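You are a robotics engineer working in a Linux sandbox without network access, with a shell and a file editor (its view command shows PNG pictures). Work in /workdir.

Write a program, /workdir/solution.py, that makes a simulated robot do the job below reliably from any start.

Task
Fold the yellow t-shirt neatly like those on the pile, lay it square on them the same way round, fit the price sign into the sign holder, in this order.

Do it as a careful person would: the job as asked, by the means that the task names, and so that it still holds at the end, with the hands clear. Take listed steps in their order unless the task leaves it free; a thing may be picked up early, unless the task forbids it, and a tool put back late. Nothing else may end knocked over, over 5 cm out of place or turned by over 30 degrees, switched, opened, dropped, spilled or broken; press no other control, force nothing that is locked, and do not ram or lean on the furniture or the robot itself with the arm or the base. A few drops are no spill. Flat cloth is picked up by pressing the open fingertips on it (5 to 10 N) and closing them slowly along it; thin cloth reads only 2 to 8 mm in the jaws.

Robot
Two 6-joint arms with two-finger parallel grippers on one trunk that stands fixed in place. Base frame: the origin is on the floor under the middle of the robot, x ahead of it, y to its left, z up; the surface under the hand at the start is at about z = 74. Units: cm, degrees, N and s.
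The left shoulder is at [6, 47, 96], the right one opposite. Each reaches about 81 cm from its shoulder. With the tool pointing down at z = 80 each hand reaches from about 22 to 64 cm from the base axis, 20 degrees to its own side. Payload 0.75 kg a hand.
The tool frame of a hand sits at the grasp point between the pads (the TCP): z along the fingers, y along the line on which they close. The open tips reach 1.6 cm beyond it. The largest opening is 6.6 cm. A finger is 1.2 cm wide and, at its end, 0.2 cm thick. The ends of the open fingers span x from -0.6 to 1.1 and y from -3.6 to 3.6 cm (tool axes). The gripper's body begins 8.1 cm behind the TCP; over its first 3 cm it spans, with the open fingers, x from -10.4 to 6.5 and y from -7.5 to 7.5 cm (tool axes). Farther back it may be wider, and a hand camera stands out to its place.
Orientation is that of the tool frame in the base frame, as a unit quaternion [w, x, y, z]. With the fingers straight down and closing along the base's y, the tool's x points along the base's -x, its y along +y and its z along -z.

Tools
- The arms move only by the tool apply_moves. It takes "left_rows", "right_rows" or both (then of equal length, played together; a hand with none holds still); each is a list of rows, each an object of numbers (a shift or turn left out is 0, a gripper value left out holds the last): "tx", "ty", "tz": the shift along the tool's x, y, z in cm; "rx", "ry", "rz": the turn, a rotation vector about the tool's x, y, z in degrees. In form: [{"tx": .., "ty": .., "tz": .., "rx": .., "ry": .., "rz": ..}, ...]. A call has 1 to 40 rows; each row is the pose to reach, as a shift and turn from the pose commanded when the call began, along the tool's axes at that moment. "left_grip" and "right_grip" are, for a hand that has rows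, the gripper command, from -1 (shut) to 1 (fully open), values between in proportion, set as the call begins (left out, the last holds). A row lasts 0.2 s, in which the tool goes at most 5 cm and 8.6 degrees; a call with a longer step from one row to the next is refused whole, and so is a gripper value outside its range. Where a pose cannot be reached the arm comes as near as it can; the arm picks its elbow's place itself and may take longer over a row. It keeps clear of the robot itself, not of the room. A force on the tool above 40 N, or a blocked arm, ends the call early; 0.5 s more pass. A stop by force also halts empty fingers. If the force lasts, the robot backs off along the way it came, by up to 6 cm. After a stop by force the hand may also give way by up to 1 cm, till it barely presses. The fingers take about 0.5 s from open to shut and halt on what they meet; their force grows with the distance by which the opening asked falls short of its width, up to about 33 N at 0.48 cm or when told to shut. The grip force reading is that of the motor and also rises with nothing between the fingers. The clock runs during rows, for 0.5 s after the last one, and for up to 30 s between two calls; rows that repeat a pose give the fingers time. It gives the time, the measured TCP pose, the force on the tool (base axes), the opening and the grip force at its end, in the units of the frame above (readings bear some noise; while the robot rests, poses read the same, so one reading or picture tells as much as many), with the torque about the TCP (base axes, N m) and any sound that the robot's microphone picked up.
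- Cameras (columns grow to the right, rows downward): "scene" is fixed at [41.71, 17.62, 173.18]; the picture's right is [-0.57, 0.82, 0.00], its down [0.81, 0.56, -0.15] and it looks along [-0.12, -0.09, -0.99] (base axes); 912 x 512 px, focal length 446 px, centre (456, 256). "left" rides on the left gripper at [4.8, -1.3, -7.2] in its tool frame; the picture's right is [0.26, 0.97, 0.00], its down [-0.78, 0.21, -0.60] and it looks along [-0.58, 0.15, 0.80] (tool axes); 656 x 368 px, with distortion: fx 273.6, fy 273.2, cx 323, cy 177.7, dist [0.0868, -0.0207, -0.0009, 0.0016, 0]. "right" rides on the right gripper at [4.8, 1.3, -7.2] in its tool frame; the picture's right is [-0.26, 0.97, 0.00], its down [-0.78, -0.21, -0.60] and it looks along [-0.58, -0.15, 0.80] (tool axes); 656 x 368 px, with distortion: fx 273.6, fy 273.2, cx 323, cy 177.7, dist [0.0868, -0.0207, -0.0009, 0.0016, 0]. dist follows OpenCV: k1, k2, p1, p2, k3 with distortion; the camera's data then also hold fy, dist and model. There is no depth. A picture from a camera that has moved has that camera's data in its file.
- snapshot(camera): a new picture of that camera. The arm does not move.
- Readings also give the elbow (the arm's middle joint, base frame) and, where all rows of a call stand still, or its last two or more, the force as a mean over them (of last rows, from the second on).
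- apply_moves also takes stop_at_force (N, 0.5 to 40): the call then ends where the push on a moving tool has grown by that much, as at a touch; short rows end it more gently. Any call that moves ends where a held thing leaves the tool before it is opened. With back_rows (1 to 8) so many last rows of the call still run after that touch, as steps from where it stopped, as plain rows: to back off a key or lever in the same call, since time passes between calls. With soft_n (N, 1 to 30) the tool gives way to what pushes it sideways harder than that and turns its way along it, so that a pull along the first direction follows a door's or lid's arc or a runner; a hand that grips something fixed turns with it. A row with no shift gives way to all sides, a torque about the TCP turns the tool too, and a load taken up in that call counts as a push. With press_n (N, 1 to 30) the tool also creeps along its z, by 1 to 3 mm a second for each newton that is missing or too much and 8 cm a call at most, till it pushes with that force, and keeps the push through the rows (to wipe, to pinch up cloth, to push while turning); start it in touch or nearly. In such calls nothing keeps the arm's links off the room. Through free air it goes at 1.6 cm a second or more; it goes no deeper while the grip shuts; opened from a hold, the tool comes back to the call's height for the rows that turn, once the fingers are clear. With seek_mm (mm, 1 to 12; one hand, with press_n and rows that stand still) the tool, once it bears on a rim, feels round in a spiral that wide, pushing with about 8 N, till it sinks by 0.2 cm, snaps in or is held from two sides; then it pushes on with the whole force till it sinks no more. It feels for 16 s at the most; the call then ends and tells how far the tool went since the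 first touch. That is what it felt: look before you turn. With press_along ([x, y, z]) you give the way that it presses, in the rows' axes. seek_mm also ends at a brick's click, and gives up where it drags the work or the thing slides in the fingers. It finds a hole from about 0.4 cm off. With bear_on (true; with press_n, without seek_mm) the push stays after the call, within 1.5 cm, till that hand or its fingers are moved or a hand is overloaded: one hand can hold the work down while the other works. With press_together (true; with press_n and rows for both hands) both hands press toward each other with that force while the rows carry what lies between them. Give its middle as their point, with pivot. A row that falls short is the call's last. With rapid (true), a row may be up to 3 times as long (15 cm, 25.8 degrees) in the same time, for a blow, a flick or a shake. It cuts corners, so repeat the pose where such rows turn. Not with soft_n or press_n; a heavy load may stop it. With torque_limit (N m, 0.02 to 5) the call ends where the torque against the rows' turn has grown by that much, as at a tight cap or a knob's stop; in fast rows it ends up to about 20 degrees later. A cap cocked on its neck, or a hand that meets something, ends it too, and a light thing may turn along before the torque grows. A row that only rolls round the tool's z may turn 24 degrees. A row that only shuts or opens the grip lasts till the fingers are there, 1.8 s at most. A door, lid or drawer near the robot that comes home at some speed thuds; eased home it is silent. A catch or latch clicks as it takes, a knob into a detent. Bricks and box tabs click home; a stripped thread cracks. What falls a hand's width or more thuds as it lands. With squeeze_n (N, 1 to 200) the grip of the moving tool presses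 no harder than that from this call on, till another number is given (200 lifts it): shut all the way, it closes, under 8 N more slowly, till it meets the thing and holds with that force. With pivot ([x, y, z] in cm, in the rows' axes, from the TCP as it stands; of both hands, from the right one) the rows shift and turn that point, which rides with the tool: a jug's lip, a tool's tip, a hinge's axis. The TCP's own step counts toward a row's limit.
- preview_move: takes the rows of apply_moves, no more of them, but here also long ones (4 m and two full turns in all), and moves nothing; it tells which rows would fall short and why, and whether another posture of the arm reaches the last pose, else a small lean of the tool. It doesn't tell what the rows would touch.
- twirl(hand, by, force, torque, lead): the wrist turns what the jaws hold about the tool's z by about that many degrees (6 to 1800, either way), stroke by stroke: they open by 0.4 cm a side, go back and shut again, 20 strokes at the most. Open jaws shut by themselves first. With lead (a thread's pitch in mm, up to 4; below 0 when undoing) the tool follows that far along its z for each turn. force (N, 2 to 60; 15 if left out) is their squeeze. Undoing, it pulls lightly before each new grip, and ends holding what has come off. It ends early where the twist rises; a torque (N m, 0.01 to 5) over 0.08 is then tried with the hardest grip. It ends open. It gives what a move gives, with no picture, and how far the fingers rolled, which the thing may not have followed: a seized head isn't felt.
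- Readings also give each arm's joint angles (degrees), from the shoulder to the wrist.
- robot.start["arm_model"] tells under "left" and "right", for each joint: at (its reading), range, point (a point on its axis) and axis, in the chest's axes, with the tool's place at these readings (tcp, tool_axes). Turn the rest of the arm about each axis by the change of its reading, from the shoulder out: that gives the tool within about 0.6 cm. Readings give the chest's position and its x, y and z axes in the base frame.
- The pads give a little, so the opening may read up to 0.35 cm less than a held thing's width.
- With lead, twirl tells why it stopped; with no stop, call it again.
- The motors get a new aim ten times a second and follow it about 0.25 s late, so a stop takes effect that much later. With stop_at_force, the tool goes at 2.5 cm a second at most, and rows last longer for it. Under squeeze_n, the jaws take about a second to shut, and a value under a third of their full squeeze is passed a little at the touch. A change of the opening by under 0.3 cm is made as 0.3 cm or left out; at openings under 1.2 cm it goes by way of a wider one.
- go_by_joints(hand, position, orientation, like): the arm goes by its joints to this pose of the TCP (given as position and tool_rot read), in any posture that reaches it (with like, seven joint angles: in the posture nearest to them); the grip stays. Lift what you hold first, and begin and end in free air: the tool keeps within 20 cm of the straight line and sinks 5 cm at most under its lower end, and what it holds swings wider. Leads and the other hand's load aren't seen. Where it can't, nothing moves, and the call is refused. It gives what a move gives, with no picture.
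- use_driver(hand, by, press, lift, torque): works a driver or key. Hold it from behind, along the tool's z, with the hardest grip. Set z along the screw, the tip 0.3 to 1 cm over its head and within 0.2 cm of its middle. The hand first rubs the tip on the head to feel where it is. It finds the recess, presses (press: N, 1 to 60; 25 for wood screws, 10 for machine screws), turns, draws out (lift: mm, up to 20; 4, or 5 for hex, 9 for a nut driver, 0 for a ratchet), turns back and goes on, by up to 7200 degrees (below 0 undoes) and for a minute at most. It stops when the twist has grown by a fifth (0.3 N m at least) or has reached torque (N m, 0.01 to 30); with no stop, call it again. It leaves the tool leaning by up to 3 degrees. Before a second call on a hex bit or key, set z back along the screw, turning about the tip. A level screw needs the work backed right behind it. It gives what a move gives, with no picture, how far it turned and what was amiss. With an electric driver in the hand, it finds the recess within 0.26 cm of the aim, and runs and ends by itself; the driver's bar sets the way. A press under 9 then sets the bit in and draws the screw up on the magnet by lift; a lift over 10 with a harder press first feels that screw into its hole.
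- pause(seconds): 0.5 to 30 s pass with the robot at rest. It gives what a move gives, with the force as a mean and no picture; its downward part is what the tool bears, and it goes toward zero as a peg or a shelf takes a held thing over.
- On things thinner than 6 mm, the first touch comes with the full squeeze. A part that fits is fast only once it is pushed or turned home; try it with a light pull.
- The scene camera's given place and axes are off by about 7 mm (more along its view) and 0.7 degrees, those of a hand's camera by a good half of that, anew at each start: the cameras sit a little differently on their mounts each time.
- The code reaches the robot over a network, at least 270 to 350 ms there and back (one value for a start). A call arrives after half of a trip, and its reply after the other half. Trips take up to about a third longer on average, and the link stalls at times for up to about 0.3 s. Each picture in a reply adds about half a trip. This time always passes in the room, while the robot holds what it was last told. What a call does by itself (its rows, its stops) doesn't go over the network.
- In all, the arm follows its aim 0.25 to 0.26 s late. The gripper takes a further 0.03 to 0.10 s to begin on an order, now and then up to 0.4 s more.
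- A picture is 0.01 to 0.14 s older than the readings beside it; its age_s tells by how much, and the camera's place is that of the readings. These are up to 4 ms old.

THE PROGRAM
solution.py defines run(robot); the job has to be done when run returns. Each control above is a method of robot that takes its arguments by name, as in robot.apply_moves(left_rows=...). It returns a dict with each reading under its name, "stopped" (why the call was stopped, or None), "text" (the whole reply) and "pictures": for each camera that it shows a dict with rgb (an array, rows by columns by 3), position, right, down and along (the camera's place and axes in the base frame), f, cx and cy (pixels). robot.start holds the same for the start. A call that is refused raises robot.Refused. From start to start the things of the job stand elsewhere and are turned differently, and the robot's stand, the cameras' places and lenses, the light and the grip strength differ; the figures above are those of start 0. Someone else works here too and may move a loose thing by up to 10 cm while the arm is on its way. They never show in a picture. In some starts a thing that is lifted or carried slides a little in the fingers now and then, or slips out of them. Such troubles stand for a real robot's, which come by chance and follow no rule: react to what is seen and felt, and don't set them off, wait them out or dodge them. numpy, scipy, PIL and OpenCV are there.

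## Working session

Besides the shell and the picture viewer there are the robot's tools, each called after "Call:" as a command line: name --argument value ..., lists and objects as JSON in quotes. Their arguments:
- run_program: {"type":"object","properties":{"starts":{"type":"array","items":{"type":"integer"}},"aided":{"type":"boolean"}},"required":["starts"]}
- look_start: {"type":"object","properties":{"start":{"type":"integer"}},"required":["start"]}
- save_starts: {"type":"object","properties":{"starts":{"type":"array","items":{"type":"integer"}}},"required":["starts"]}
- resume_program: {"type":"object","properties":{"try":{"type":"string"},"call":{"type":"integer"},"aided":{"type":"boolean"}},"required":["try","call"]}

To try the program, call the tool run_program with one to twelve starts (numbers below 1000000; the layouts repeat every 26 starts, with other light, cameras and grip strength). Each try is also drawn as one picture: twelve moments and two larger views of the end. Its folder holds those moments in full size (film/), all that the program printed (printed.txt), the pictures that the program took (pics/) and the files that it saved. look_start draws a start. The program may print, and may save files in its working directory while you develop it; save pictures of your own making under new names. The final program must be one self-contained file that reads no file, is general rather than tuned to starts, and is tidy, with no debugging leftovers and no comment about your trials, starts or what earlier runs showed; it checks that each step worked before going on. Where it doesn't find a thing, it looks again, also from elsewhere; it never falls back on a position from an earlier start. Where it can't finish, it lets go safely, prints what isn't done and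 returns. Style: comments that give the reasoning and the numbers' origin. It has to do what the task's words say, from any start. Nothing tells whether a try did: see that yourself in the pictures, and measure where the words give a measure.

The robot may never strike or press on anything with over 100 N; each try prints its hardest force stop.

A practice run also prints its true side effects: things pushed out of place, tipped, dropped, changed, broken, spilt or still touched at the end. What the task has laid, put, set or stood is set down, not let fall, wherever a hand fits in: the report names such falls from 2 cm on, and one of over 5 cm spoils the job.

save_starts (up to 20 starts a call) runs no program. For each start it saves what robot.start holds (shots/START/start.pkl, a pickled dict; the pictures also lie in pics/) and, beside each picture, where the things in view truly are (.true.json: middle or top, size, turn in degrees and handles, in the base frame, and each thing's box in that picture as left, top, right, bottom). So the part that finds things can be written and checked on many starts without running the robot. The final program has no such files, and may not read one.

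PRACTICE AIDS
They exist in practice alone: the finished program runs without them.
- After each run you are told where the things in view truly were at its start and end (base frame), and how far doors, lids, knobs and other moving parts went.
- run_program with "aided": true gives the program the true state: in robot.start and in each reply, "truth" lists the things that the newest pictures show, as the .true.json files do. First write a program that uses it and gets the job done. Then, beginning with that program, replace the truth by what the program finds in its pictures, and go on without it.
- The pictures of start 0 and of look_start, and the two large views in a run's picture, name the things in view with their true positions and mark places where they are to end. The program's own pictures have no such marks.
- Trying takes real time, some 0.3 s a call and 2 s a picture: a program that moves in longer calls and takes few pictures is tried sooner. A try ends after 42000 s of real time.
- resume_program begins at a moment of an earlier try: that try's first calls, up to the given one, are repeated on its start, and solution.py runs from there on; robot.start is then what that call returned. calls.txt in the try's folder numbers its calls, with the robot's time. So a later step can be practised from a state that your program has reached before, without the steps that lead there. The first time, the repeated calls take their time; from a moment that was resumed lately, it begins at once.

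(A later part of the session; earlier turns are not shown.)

```bash
cd /workdir && sed -n 272,295p src/p5.py; echo ......; cat src/p6.py; cat src/dev.py
```

```text
            for hand in grips:
                arms.press(hand, 6)
                arms.set_jaws({hand: 1.3}, **arms.pressing(hand, 6))
                self.shut_on_cloth(hand)
            self.taken_at.update(poses)
            # After a miss the fingers try again close by, opened wider. In the end a thin hold has to do.
            grips = {hand: grip._replace(spot=grip.spot + grip.shift, jaws=min(grip.jaws + 0.7, 6.6))
                     for hand, grip in grips.items() if arms.opening(hand) < (grip.thick if count < 2 else HELD)}
            if not grips:
                return headings
            arms.set_jaws({hand: grip.jaws for hand, grip in grips.items()})
        raise Trouble("the fingers get no hold of the cloth")

    def shut_on_cloth(self, hand):
        """Jaws that meet cloth slowly halt at a few newtons; eased and shut anew, they grip fully."""
        arms = self.arms
        point, turn = arms.aimed[hand]
        arms.play({hand: [(point - 0.3 * UP, turn)]}, {hand: 0})
        out = [(arms.opening(hand), arms.reply[hand + "_grip_force"])]  #DEV
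        for ease in (0.1, 0.1, 0.3):
            if arms.reply[hand + "_grip_force"] > 14:
                break
            arms.set_jaws({hand: arms.opening(hand) + ease})
            arms.set_jaws({hand: 0})
......

    # ------------------------------------------------------------ the sign

    def sign_grip(self, place):
        """The tool's turn for a sign at that place: in its plane, tipped just enough for the holder."""
        holder = self.room.holder
        tilt = next((tilt for tilt in range(0, 45, 5) if posture("right", holder(0, 0, 85), aim(holder.heading, tilt))[0] > 1), 45)
        return aim(place.heading, tilt)

    def close_view(self, place):
        """The right hand's view of a place, from where its open fingers frame it."""
        turn = self.sign_grip(place)
        point, turn = leaned("right", at(place.origin, 84.5) + 2 * unit(at(turn.apply([1, 0, 0]), 0)), turn, 0.5)
        if np.linalg.norm(self.arms.pose("right")[0] - point) > 25:
            self.arms.go("right", leaned("right", at(point, 95), turn))
        self.arms.go("right", leaned("right", point + UP * 3, turn), jaws=6.6)
        self.arms.settle("right", (point, turn), tries=2, step=2, hold=1)
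        return self.hand_view("right")

    def straddle(self, place, top):
        """Bring the open fingers down on both sides of an upright sign, 2.2 cm below its top.
        False if they meet something on the way."""
        arms, turn = self.arms, self.sign_grip(place)
        arms.settle("right", (place(0, 0, top + 4), turn), step=2, jaws=5)
        for z in (top + 1.5, top - 0.6, top - 0.6):
            miss = place(0, 0, z) - arms.pose("right")[0]
            if not arms.go("right", (arms.aimed["right"][0] + 0.9 * miss, turn), step=1, hold=1, stop_at_force=18):
                return False
        return np.linalg.norm(place(0, 0, top - 0.6) - arms.pose("right")[0]) < 1

    def shut_on_sign(self):
        self.arms.set_jaws({"right": 0})
        self.taken_at["right"] = self.arms.pose("right")

    def holds_sign(self, width=SIGN_THICK):
        return abs(self.arms.opening("right") - width) < 0.45

    def find_sign_again(self):
        room = self.room
        room.sign = self.find("sign", lambda view: find_sign(view, room.holder), room.sign.origin, room.holder(-10), room.holder(10))
        log('SIGN', room.sign)  #DEV

    def pick_sign(self):
        """Take the sign by its top. Gives its place, and the grip: its foot and turn in the tool's frame."""
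        arms, room = self.arms, self.room
        for _ in range(8):
            view = self.close_view(room.sign)
            sign, look = fit_closely(view, room.sign, SIGN_LOOK, FALLEN_SIGN_LOOK)
            if look is FALLEN_SIGN_LOOK:
                self.stand_sign_up(top_edge(view, sign))
            elif look is SIGN_LOOK:
                sign = Place(sign.origin, nearest_turn(sign.heading, room.holder.heading))
                if self.straddle(sign, TABLE + SIGN_HIGH):
                    self.shut_on_sign()
                    point, turn = arms.pose("right")
                    upright = aim(heading_of(turn.apply([0, 1, 0])) - 90)
                    foot = sign(0, 0, TABLE) - point
                    foot -= upright.apply([0, 1, 0]) * (foot @ upright.apply([0, 1, 0]))     # the jaws centre it
                    if self.holds_sign():
                        # Just clear of the holder, so that it can't fall far.
                        arms.go("right", (arms.aimed["right"][0] + UP * 4.5, turn), step=2.5)
                    if self.holds_sign():
                        return sign, (turn.inv().apply(foot), turn.inv() * upright)
                self.release(["right"], 6.6)
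            self.find_sign_again()
        raise Trouble("the sign cannot be picked up")

    def stand_sign_up(self, lying):
        """Take the fallen sign across its width, and stand it aside with the hand tipped the other
        way. Where the arm has no room for that, the sign is laid there with its top toward the arm."""
        arms, room = self.arms, self.room
        goal, options = room.sign_aside(), []
        for tilt, roll in combinations(range(-30, 51, 5), (0, 180)):
            point, turn = touching(lying(1, 0, TABLE + 0.1), lying.heading + 180, tilt)
            point = point + UP * max(TABLE + 0.1 - point[2] + TIP * np.cos(np.radians(tilt)), 0)
            pick = (point, turn * Rot.from_euler("z", roll, degrees=True))
            foot, ease = lying(-SIGN_HIGH / 2, 0, TABLE + SIGN_THICK / 2) - point, room.ease(pick)
            for upright, yaw in combinations((0, 1), range(0, 360, 20)) if ease > 0 else ():
                change = Rot.from_euler("z", yaw, degrees=True) * Rot.from_rotvec(-90 * upright * lying.left, degrees=True)
                put = (goal(0, 0, TABLE + SIGN_THICK / 2 * (1 - upright)) - change.apply(foot), change * pick[1])
                spare, askew = min(ease, room.ease(put)), abs(wrap(lying.heading + yaw + 180 - bearing("right", goal.origin)))
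                if spare > 0:
                    options.append((min(spare, 1.5) + (3 if upright else -askew / 30) - change.magnitude() / 5, len(options), pick, put))
        if not options:
            raise Trouble("the fallen sign lies out of reach")
        pick, put = max(options)[2:]
        log('STAND UP', pick[0], pick[1].apply(UP), put[0], put[1].apply(UP))  #DEV
        arms.touch_down({"right": pick}, {"right": 6.6})
        self.shut_on_sign()
        # If the jaws tip the sign onto its side, the same move still brings its top up.
        if self.holds_sign(SIGN_WIDE) or self.holds_sign():
            arms.go("right", *[leaned("right", at(point, 84), turn, 0.5) for point, turn in (pick, put)], step=3)
            self.set_down(put)
            room.sign = goal
        else:
            self.release(["right"], 6.6)

    def set_down(self, pose):
        """Lower the sign till it rests on the table, with the hand in this pose, and let go."""
        arms = self.arms
        arms.settle("right", (pose[0] + UP * 0.8, pose[1]), tries=1, step=1.5)
        arms.play({"right": [arms.aimed["right"]] * 5}, **arms.pressing("right", 3))
        self.release(["right"], 6.6)

    @staticmethod
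    def sign_pose(place, z, grip, lean=Rot.identity()):
        """The tool's pose that puts the held sign's foot at that place and height."""
        foot, upright = grip
        turn = lean * aim(place.heading) * upright.inv()
        return at(place.origin, z) - turn.apply(foot), turn

    def stand_sign(self, place, grip):
        """Stand the held sign on the table, and see that it stays."""
        self.arms.go("right", self.sign_pose(place, HOLDER_TOP + 2, grip), step=3)
        if self.holds_sign():
            self.set_down(self.sign_pose(place, TABLE, grip))
        self.room.sign = place
        self.find_sign_again()

    def insert_sign(self, slot, grip):
        """Lead the sign into the slot by one corner, which finds it from half a slot's width off.
        True if it has sunk to the slot's floor."""
        arms = self.arms

        def pose(ahead, left, z, lean):
            lean = Rot.from_rotvec(-lean * (10 * slot.left + 7 * slot.ahead), degrees=True)
            return self.sign_pose(Place(slot(ahead, left), slot.heading), z, grip, lean)

        arms.settle("right", pose(0.5, -0.6, HOLDER_TOP + 1.3, 1), tries=2, step=3)
        if not self.holds_sign():
            return False
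        arms.play({"right": [arms.aimed["right"]] * 8}, **arms.pressing("right", 4))
        for ahead, left, lean in ((0.5, 0.7, 1), (-0.3, 0.4, 1), (0, 0, 0)):
            point, turn = pose(ahead, left, 0, lean)
            arms.go("right", (at(point, arms.aimed["right"][0][2]), turn), step=0.2, hold=4, **arms.pressing("right", 4))
        arms.play({"right": [arms.aimed["right"]] * 5}, **arms.pressing("right", 8))
        point, turn = arms.pose("right")
        log('FOOT', point + turn.apply(grip[0]))  #DEV
        seated = self.holds_sign() and (point + turn.apply(grip[0]))[2] < (SLOT_FLOOR + HOLDER_TOP) / 2
        # The soft arm has been bent against the slot's side, and would spring back on letting go.
        arms.play({"right": [arms.aimed["right"]] * 8}, soft_n=1)
        return seated

    def sign_is_upright(self, slot):
        """Look at the sign in its holder, and right it if it leans in the slot's play.
        False if it isn't there."""
        for _ in range(4):
            view = self.close_view(slot)
            slot, top = fit_closely(view, slot, HOLDER_LOOK)[0] or slot, fit_closely(view, slot, SEATED_SIGN_LOOK)[0]
            log('SEATED', top and slot.to_own(top.origin))  #DEV
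            if top is None:
                return False
            if abs(slot.to_own(top.origin)[1]) < 0.48:
                return True
            if self.straddle(slot, SLOT_FLOOR + SIGN_HIGH):
                self.arms.set_jaws({"right": SIGN_THICK + 0.2})
            self.release(["right"], 6.6)
        raise Trouble("the sign leans in its holder")

    def fit_sign(self):
        arms, room = self.arms, self.room
        self.find_sign_again()
        # After a miss the aim is varied by what the look at the holder may be off.
        for ahead, left in ((0, 0), (0, 0), (0.5, 0.3), (-0.5, -0.3), (0.5, -0.4), (-0.5, 0.4)):
            slot = fit_closely(self.close_view(room.holder), room.holder, HOLDER_LOOK)[0] or room.holder
            sign, grip = self.pick_sign()
            if self.insert_sign(Place(slot(ahead, left), slot.heading), grip):
                self.release(["right"], 6.6)
                if self.sign_is_upright(slot):
                    room.sign = slot
                    return
                self.find_sign_again()
            else:
                arms.lift(["right"], 4, step=2)
                self.stand_sign(sign, grip)
        raise Trouble("the sign does not go into the slot")

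    # ------------------------------------------------------------ the whole

    def attempt(self, what, step):
        """Carry out a step and clear the hands. If it fails, say what is not done, and why."""
        try:
            step()
        except (Trouble, self.robot.Refused) as trouble:
            print(f"Not done: {what}; {trouble}.")
            log('TROUBLE', trouble)  #DEV
            return False
        finally:
            self.let_go()
        return True


def run(robot):
    job = Job(robot)
    if job.attempt("any part of the job", job.survey):
        # The pile goes back to its place, and the sign into its holder, even if the fold fails.
        done = [job.attempt("folding the t-shirt onto the pile", job.fold_shirt),
                job.attempt("pushing the pile back", job.push_pile),
                job.attempt("fitting the price sign", job.fit_sign),
                # The sign may have stood in the way of a push.
                job.attempt("leaving the pile in its place", job.return_pile)]
        if all(done):
            print("Done: the t-shirt lies folded on the pile, and the price sign is in its holder.")

import time, pickle, sys
_F=open('log.txt','w'); _T0=time.time(); _N=[0]
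def log(*a): print(*[np.round(x,2) if isinstance(x,(np.ndarray,float)) else x for x in a],file=_F,flush=True)
Place.__repr__=lambda s:'(%.1f %.1f h%.1f)'%(s.origin[0],s.origin[1],s.heading)
def _note(s,hands):
    L=s.reply; f=sys._getframe(1)
    while isinstance(f.f_locals.get('self'),Arms) and f.f_code.co_name not in('park',): f=f.f_back
    extra=[l[:150] for l in L['text'].split('\n') if l and not l.startswith(('clock','left_','right_','chest','stops so far')) and 'joints allow' not in l]
    log(f"[{_N[0]} {f.f_code.co_name} t={L['clock']} w={time.time()-_T0:.0f}]",' | '.join(f"{h[0]} {np.round(L[h+'_position'],1)} e{np.round(s.lag(h),1)} F{np.round(L[h+'_ft_force']).astype(int)} o{L[h+'_opening']} g{L[h+'_grip_force']} q{np.round(L[h+'_joint angles'][3:]).astype(int)}" for h in hands),extra or '')
Arms.note=_note
def balls(q): return np.array([(0,0,.8,q[0]),(0,0,-2,q[1]),(0,0,-5,q[2])]+[(0,y,-q[3],q[4]) for y in np.linspace(-q[5],q[5],5)]+[(-q[6],y,-q[7],q[8]) for y in(-1,1)]+[(-5,0,-11,q[9]),(q[10],0,-q[11],q[12])]+[(0,0,-z,q[13]) for z in(13,16,19,22)])
BS=[balls([.8,1.5,2.2,9.5,2,5.5,8.2,8.5,2.5,2,4.5,9,2,3.]),balls([0.8,1.2,2.1,8.4,1.5,5.1,8.4,11.,1.2,1.9,4.2,9.,1.7,4.9])]
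def gap(a,b):
    return min((np.linalg.norm((a[0]+a[1].apply(B[:,:3]))[:,None]-(b[0]+b[1].apply(B[:,:3])),axis=-1)-B[:,3][:,None]-B[:,3]).min() for B in BS)
_play=Arms.play
def play(self,rows,*a,**k):
    for h,p in rows.items():
        m=min(posture(h,*q)[0] for q in p)
        if m<0: log('   REACH',_N[0]+1,h,round(m,1))
    n=len(next(iter(rows.values()))); g=[gap(*[rows[h][i] if h in rows else self.aimed[h] for h in HANDS]) for i in range(0,n,2)]
    if min(g)<1: log('   GAP',_N[0]+1,round(min(g),1),int(np.argmin(g))*2,n)
    return _play(self,rows,*a,**k)
Arms.play=play
TRUTH={}
class Spy:
    def __init__(s,r): s.r=r; s.start=r.start; s.Refused=r.Refused; s.keep(r.start); s.saved=[]; s.last=r.start
    def keep(s,res):
        T={}
        for t in res.get('truth') or []: T.setdefault(t['name'],[]).append(t)
        TRUTH.update(T); return T
    def __getattr__(s,k):
        def f(**a):
            res=getattr(s.r,k)(**a); _N[0]+=1
            if 'left_position' in res: s.last=res
            if k=='snapshot':
                T=s.keep(res); s.saved.append({'n':_N[0],'camera':a['camera'],'truth':T,**{q:v for q,v in s.last.items() if q not in('pictures','truth','text')}}); pickle.dump(s.saved,open('snaps.pkl','wb'))
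                log('  snap',_N[0],a['camera'],*([('own',t['own_corners'],t['neck'],t['top_z']) for t in T.get('yellow t-shirt',[])] if a['camera']=='scene' else [(t['centre'],t['yaw'],t['tilt']) for t in T.get('price sign',[])]),*[(t['centre'][:2],t['yaw']+90) for t in T.get('folded yellow t-shirt',[])])
            return res
        return f
_run=run
def run(robot):
    try: main(Spy(robot))
    except Exception as e:
        import traceback; log(traceback.format_exc()); print('EXC',repr(e)[:200])
def cheat(self,spots,cloth):
    t=TRUTH.get('yellow t-shirt')
    if t:
        o=np.array(t[0]['own_corners'])*vec(1,1,0); log('TIPS %.1f %.1f'%(np.linalg.norm(spots['right']-o[2]),np.linalg.norm(spots['left']-o[3])))
    return spots
Job.cheat=cheat
def rel(P):
    t=TRUTH.get('yellow t-shirt')
    if not t: return
    t=t[0]; c=P.to_own(np.array(t['corners']))[:,:2]; c=c[np.argsort(np.arctan2(c[:,1],c[:,0]))]
    log('   REL',P.to_own(np.array(t['own_corners']+[t['neck']]))[:,:2].ravel().round(1).tolist(),c.ravel().round(1).tolist(),t['top_z'])
def state(j,tag,P=None):
    v=next(j.views()); log('STATE',tag,TRUTH.get('yellow t-shirt',[0])[0])
    if P: rel(P)
    return v
```

```bash
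cd /workdir && cat src/p2.py; grep -n "def packet_is_neat" -A32 src/p3.py; grep -n "def find_doubled" -A45 src/p3.py
```

```text
# ---------------------------------------------------------------- arms

UPPER_ARM, FOREARM, HAND = 30.59, 30.0, 20.0      # from the robot's arm model


def aim(heading, tilt=0.0):
    """The tool pointing down, then tipped toward the heading; its jaws close level, across it."""
    z = way(heading) * np.sin(np.radians(tilt)) - UP * np.cos(np.radians(tilt))
    y = way(heading + 90)
    return Rot.from_matrix(np.stack([np.cross(y, z), y, z], 1))


def bearing(hand, point):
    return heading_of(point - SHOULDER[hand])


def distance(hand, points):
    return np.linalg.norm((points - SHOULDER[hand])[..., :2], axis=-1)


def reach(z, tilt=None):
    """How far from its shoulder a hand gets at height z, with that tilt or else with the best.

    The shoulder's stop leaves the elbow 30.23 out and at z = 100.65 at the lowest.
    """
    if tilt is None:
        return 30.23 + np.sqrt(np.maximum((FOREARM + HAND) ** 2 - (z - 100.65) ** 2, 0))
    t = np.radians(tilt)
    return 30.23 + HAND * np.sin(t) + np.sqrt(np.maximum(FOREARM ** 2 - (z + HAND * np.cos(t) - 100.65) ** 2, 0))


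def forearm(hand, point, turn):
    """For a pose of the tool: the reach to spare (cm) and the direction of the forearm."""
    wrist = point - HAND * turn.apply(UP) - SHOULDER[hand]
    out, span = np.hypot(*wrist[:2]), np.linalg.norm(wrist)
    rise = np.arctan2(wrist[2], out)
    straight = UPPER_ARM + FOREARM
    spare = straight - span if rise > np.radians(8.75) else FOREARM - np.hypot(out - 30.23, wrist[2] - 4.65)
    span = min(span, straight - 0.01)
    rise += np.arccos((UPPER_ARM ** 2 + span ** 2 - FOREARM ** 2) / (2 * UPPER_ARM * span))
    return spare, unit(wrist - UPPER_ARM * (unit(at(wrist, 0)) * np.cos(rise) + UP * np.sin(rise)))


def posture(hand, point, turn):
    """The reach to spare (cm) and the bend of the wrist (degrees, below 0 if bent upward)."""
    spare, direction = forearm(hand, point, turn)
    along = turn.apply(UP)
    bend = np.degrees(np.arccos(np.clip(direction @ along, -1, 1)))
    return spare, np.copysign(bend, np.cross(direction, along) @ way(bearing(hand, point) + 90))


def swung(pose, pivot, axis, angle):
    turn = Rot.from_rotvec(axis * angle, degrees=True)
    return pivot + turn.apply(pose[0] - pivot), turn * pose[1]


def rolled(hand, pose, angle):
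    """The pose after a turn of the forearm about its length."""
    return swung(pose, pose[0] - HAND * pose[1].apply(UP), forearm(hand, *pose)[1], angle)


def true_pose(hand, read, errors):
    """Where a tool is that is read at a pose, given the errors (waist, forearm, x, y) of its arm."""
    point, turn = swung(rolled(hand, read, errors[1]), SHOULDER[hand], UP, errors[0])
    return point + at(errors[2:], 0), turn


def read_pose(hand, true, errors):
    return rolled(hand, swung((true[0] - at(errors[2:], 0), true[1]), SHOULDER[hand], UP, -errors[0]), -errors[1])


def leaned(hand, point, turn, spare=1.2, wish=0.0):
    """The pose, with the tool tipped away from the shoulder enough to reach the point, and on
    to the lean wished for, as long as the wrist stays bent: a straight one may roll the forearm over."""
    axis = way(bearing(hand, point) - 90)
    for lean in np.arange(0, 125, 1.5):
        option = Rot.from_rotvec(axis * lean, degrees=True) * turn
        room, bend = posture(hand, point, option)
        if bend < 15 or (bend < 114 and room >= spare and lean >= wish):     # the wrist's stop is at 126
            break
    return point, option


def radial(hand, point, tilt=0.0, twist=0.0):
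    """The easiest pose at a point: the tool in the arm's own plane, twisted about its length."""
    return leaned(hand, point, aim(bearing(hand, point) + twist), wish=tilt)


def carrying(hand, point, tilt=0.0, twist=0.0):
    """A pose for carrying cloth, aimed higher by the sag of the arm: 2 cm when it is stretched."""
    out = distance(hand, point)
    point = point + UP * 2 * ramp(out, 50, 78)
    point = point - way(bearing(hand, point)) * max(out - reach(point[2]) + 1, 0)
    return radial(hand, point, tilt, np.clip(twist, -160, 160))


def touching(point, heading, tilt):
    """The pose in which both fingertips rest on a surface at that point."""
    turn = aim(heading, tilt)
    return point - TIP * turn.apply(UP) + UP * 0.5 * np.sin(np.radians(tilt)), turn


def level(hand, point, heading, least=0.0):
    """Heading and tilt for fingertips resting at a point, as near as can be to the heading wished
    for or its opposite. Beyond 50 degrees of tilt the hand's camera would touch the surface."""
    outward, options = bearing(hand, point), []
    for heading in np.linspace(nearest_turn(heading, outward), outward, 9):
        for tilt in np.arange(least, 48, 2.5):
            spare, bend = posture(hand, *touching(point, heading, tilt))
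            if spare >= 1 and abs(bend) > 12:
                return heading, tilt
            options.append((spare, heading, tilt))
    return max(options)[1:]


def between(hand, a, b, share):
    """A pose on the way from a to b. Lean and twist are blended as seen from the arm's plane,
    for a nearly straight wrist that has to lean sideways makes the forearm roll over."""
    def parts(point, turn):
        own = Rot.from_euler("z", -bearing(hand, point), degrees=True) * turn * aim(0).inv()
        x, y, z = own.apply(UP)
        lean = vec(-y, x, 0) * np.arccos(np.clip(z, -1, 1)) / max(np.hypot(x, y), 1e-9)
        return lean + UP * (Rot.from_rotvec(lean).inv() * own).as_rotvec()[2]

    point = a[0] + (b[0] - a[0]) * share
    mixed = parts(*a) * (1 - share) + parts(*b) * share
    return point, (Rot.from_euler("z", bearing(hand, point), degrees=True) * Rot.from_rotvec(at(mixed, 0))
                   * Rot.from_rotvec(UP * mixed[2]) * aim(0))


class Arms:
    """Moves the hands through poses (point, rotation) given in the base frame."""

    def __init__(self, robot):
        self.robot, self.reply = robot, robot.start
        self.errors = {hand: np.zeros(4) for hand in HANDS}
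        self.aimed = {hand: self.pose(hand) for hand in HANDS}

    def reading(self, hand):
        w, x, y, z = self.reply[hand + "_tool_rot"]
        return np.array(self.reply[hand + "_position"], float), Rot.from_quat([x, y, z, w])

    def pose(self, hand):
        return true_pose(hand, self.reading(hand), self.errors[hand])

    def told(self, hand, pose):
        return read_pose(hand, pose, self.errors[hand])

    def set_errors(self, hand, errors):
        self.aimed[hand] = true_pose(hand, self.told(hand, self.aimed[hand]), errors)
        self.errors[hand] = errors

    def tip(self, hand):
        point, turn = self.pose(hand)
        return point + TIP * turn.apply(UP)

    def lag(self, hand):
        """Where the hand is, less where it is told to be: the soft joints trail and sag."""
        return self.pose(hand)[0] - self.aimed[hand][0]

    def opening(self, hand):
        return self.reply[hand + "_opening"]

    def play(self, rows, jaws=None, **options):
        """One row for each pose, jaws being openings in cm. True if all rows ran to their end."""
        for first in range(0, len(next(iter(rows.values()))), 40):
            call = {hand + "_grip": float(np.clip(width / 3.3 - 1, -1, 1)) for hand, width in (jaws or {}).items()}
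            for hand, poses in rows.items():
                origin, axes = self.told(hand, self.aimed[hand])
                steps = [[*axes.inv().apply(point - origin), *(axes.inv() * turn).as_rotvec(degrees=True)]
                         for point, turn in (self.told(hand, pose) for pose in poses[first:first + 40])]
                call[hand + "_rows"] = [dict(zip(("tx", "ty", "tz", "rx", "ry", "rz"), np.round(step, 3).tolist()))
                                        for step in steps]
            self.reply = self.robot.apply_moves(**call, **options)
            cut = bool(self.reply["stopped"]) or "out of reach" in self.reply["text"]
            for hand, poses in rows.items():
                self.aimed[hand] = poses[first:first + 40][-1]
            self.note(rows)  #DEV
            for hand in rows:
                if cut or "press_n" in options or "soft_n" in options:
                    self.aimed[hand] = self.pose(hand)
            if cut:
                return False
        return True

    def cut_up(self, routes, step, keep_in_reach):
        rows = {hand: [] for hand in routes}
        last = dict(self.aimed)
        for goals in zip(*routes.values()):
            goals = dict(zip(routes, goals))
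            # A row may turn by 8.6 degrees at most.
            count = max(max(np.linalg.norm(point - last[hand][0]) / step,
                            np.degrees((last[hand][1].inv() * turn).magnitude()) / 7.5)
                        for hand, (point, turn) in goals.items())
            count = max(1, int(np.ceil(count - 1e-6)))
            for hand, goal in goals.items():
                for i in range(1, count):
                    pose = between(hand, last[hand], goal, i / count)
                    short = keep_in_reach and posture(hand, *pose)[0] < 0.8
                    rows[hand].append(leaned(hand, *pose, spare=0.8) if short else pose)
                rows[hand].append(goal)
            last.update(goals)
        return rows

    def move(self, routes, jaws=None, step=4.5, hold=0, stops=0, **options):
        """Take each hand along its list of poses, in rows of that step, then hold for some rows.

        A call ends at a row that falls short, so the rest is sent again. After a stop that is
        done only so many times, at half the speed, and not if a hand has lost what it held.
        """
        routes = self.cut_up(routes, step, True)
        for attempt in range(5):
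            rows = self.cut_up(routes, step, False)
            if self.play({hand: poses + poses[-1:] * hold for hand, poses in rows.items()}, jaws, **options):
                return True
            misses = sum(np.linalg.norm([point - self.pose(hand)[0] for point, _ in poses], axis=1)
                         for hand, poses in routes.items())
            rest = misses.argmin() + 2
            if self.reply["stopped"]:
                stops, step = stops - 1 if all(self.opening(hand) > HELD for hand in routes) else -1, step / 2
            if stops < 0 or rest >= len(misses):
                break
            routes = {hand: poses[rest:] for hand, poses in routes.items()}
            for hand, poses in routes.items():
                if attempt and f"{hand} hand out of reach" in self.reply["text"] and poses[0][0][2] > 87:
                    self.jump(hand, poses[0])
        return False

    def go(self, hand, *poses, jaws=None, **options):
        return self.move({hand: poses}, None if jaws is None else {hand: jaws}, **options)

    def settle(self, hand, pose, tries=3, **options):
        """Go to a pose, then aim past it by as much as the hand trails."""
        self.go(hand, pose, **options)
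        for _ in range(tries):
            miss = pose[0] - self.pose(hand)[0]
            if np.linalg.norm(miss) < 0.15:
                break
            self.go(hand, (self.aimed[hand][0] + 0.8 * miss, pose[1]), hold=1)

    def touch_down(self, poses, jaws):
        """Bring the open fingertips from above to where they just touch, at these poses."""
        self.move({hand: [leaned(hand, point + UP * height, turn, 0.6) for height in (7, 2.4)]
                   for hand, (point, turn) in poses.items()}, jaws)
        self.move({hand: [(point - at(self.lag(hand), -0.3), turn)] for hand, (point, turn) in poses.items()}, step=0.8)

    def lift(self, hands, height, **options):
        return self.move({hand: [leaned(hand, self.aimed[hand][0] + UP * height, self.aimed[hand][1])] for hand in hands}, **options)

    def set_jaws(self, jaws, **options):
        return self.play({hand: [self.aimed[hand]] for hand in jaws}, jaws, **options)

    def pressing(self, hand, force):
        """The options for a call that presses straight down."""
        return {"press_n": force, "press_along": self.aimed[hand][1].inv().apply(-UP).tolist()}

    def press(self, hand, force):
        """Press straight down, till the hand sinks no more."""
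        for _ in range(3):
            before = self.pose(hand)[0][2]
            self.play({hand: [self.aimed[hand]] * 5}, **self.pressing(hand, force))
            if before - self.pose(hand)[0][2] < 0.9:
                return

    def jump(self, hand, pose):
        """Go by the joints, elbow up and forearm unrolled; this also frees a locked, straight arm."""
        point, turn = self.told(hand, pose)
        x, y, z, w = turn.as_quat().tolist()
        waist = bearing(hand, pose[0]) * (1 if hand == "right" else -1)
        try:
            self.reply = self.robot.go_by_joints(hand=hand, position=point.tolist(), orientation=[w, x, y, z],
                                                 like=[float(waist), 0, 0, 90, 0, float(posture(hand, *pose)[1]), 0])
        except self.robot.Refused:
            self.play(self.cut_up(self.cut_up({hand: [pose]}, 4.5, True), 4.5, False))
            return
        self.aimed[hand] = self.pose(hand) if self.reply["stopped"] else pose
        self.note([hand])  #DEV

    def park(self, hands=HANDS):
        """Lift the hands and swing them out to the sides, out of the scene camera's view."""
        lifts = {hand: [leaned(hand, at(self.aimed[hand][0], max(self.aimed[hand][0][2], 96)), self.aimed[hand][1])]
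                 for hand in hands if self.pose(hand)[0][2] < 95}
        if lifts:
            self.move(lifts)
        for hand in hands:
            pose = radial(hand, SHOULDER[hand] + way(30 if hand == "left" else -30) * 30 + UP * 14)
            if np.linalg.norm(self.pose(hand)[0] - pose[0]) > 5:
                self.jump(hand, pose)

435:def packet_is_neat(view, pile):
436-    """Whether the print is on top as on the pile, and no cloth juts out beyond the pile's box."""
437-    chest = fit(view, PACKET_LOOK, around(pile, 4, 12), (2, 1, 0.5))
438-    seen, contrast = PACKET_LOOK[1].match(view, chest, 1)
439-    cloth = blob_near(view, "cloth", PILE_TOP + 1, pile.origin, 10)
440-    if cloth is None or seen < 0.5 or contrast < 0.25:
441-        return False
442-    juts = np.percentile(pile.outside(cloth, PILE_LONG, PILE_WIDE), 99.7)
443-    log('PACKET', pile.to_own(chest.origin)[:2], chest.heading - pile.heading, contrast, juts)  #DEV
444-    return pile.near(chest, 3.5, 15) and abs(pile.to_own(chest.origin)[1]) < 2.5 and juts < 2.5
408:def find_doubled(view, guess):
409-    """The middle of the fold, if the shirt lies doubled about there."""
410-    chest = fit(view, DOUBLED_LOOK, around(guess, 4, 12), (2, 1, 0.5))
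411-    # The fold lies about half as askew as the print.
412-    heading = guess.heading + 0.6 * (chest.heading - guess.heading)
413-    fold = Place(chest(NECK - 14) - way(heading) * (NECK - 14), heading)
414-    seen, contrast = DOUBLED_LOOK[1].match(view, chest, 1)
415-    log('DOUBLED', guess, fold, guess.to_own(fold.origin)[:2], chest.heading - guess.heading, seen, contrast)  #DEV
416-    return fold if seen > 0.5 and contrast > 0.3 and guess.gap(fold)[0] < 4 else None
417-
418-
419-def find_collar(view, near, z):
420-    """The middle of the neck, near that place, or None. The collar's seam shows as a dark line:
421-    part of an ellipse, whose lowest point is 6.8 cm from the neck."""
422-    angles = np.radians(np.arange(-68, 41, 3))
423-    lines = np.array([np.stack([2.7 - (9.5 + out) * np.cos(angles), (6.7 + out) * np.sin(angles), np.full(len(angles), z)], -1)
424-                      for out in (-0.45, 0, 0.45)])
425-
426-    def darkness(place):
427-        inner, seam, outer = view.sample("light", place.to_base(lines))
428-        return np.nan_to_num(np.clip(np.minimum(inner, outer) - seam, -0.04, 0.08)).mean()
429-
430-    neck = max((Place(near(*shift), near.heading) for shift in combinations(*[np.arange(-3, 3.1, 0.2)] * 2)), key=darkness)
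431-    log('COLLAR', near.to_own(neck.origin)[:2], round(darkness(neck), 3))  #DEV
432-    return neck if darkness(neck) > 0.03 else None
433-
434-
435-def packet_is_neat(view, pile):
436-    """Whether the print is on top as on the pile, and no cloth juts out beyond the pile's box."""
437-    chest = fit(view, PACKET_LOOK, around(pile, 4, 12), (2, 1, 0.5))
438-    seen, contrast = PACKET_LOOK[1].match(view, chest, 1)
439-    cloth = blob_near(view, "cloth", PILE_TOP + 1, pile.origin, 10)
440-    if cloth is None or seen < 0.5 or contrast < 0.25:
441-        return False
442-    juts = np.percentile(pile.outside(cloth, PILE_LONG, PILE_WIDE), 99.7)
443-    log('PACKET', pile.to_own(chest.origin)[:2], chest.heading - pile.heading, contrast, juts)  #DEV
444-    return pile.near(chest, 3.5, 15) and abs(pile.to_own(chest.origin)[1]) < 2.5 and juts < 2.5
```

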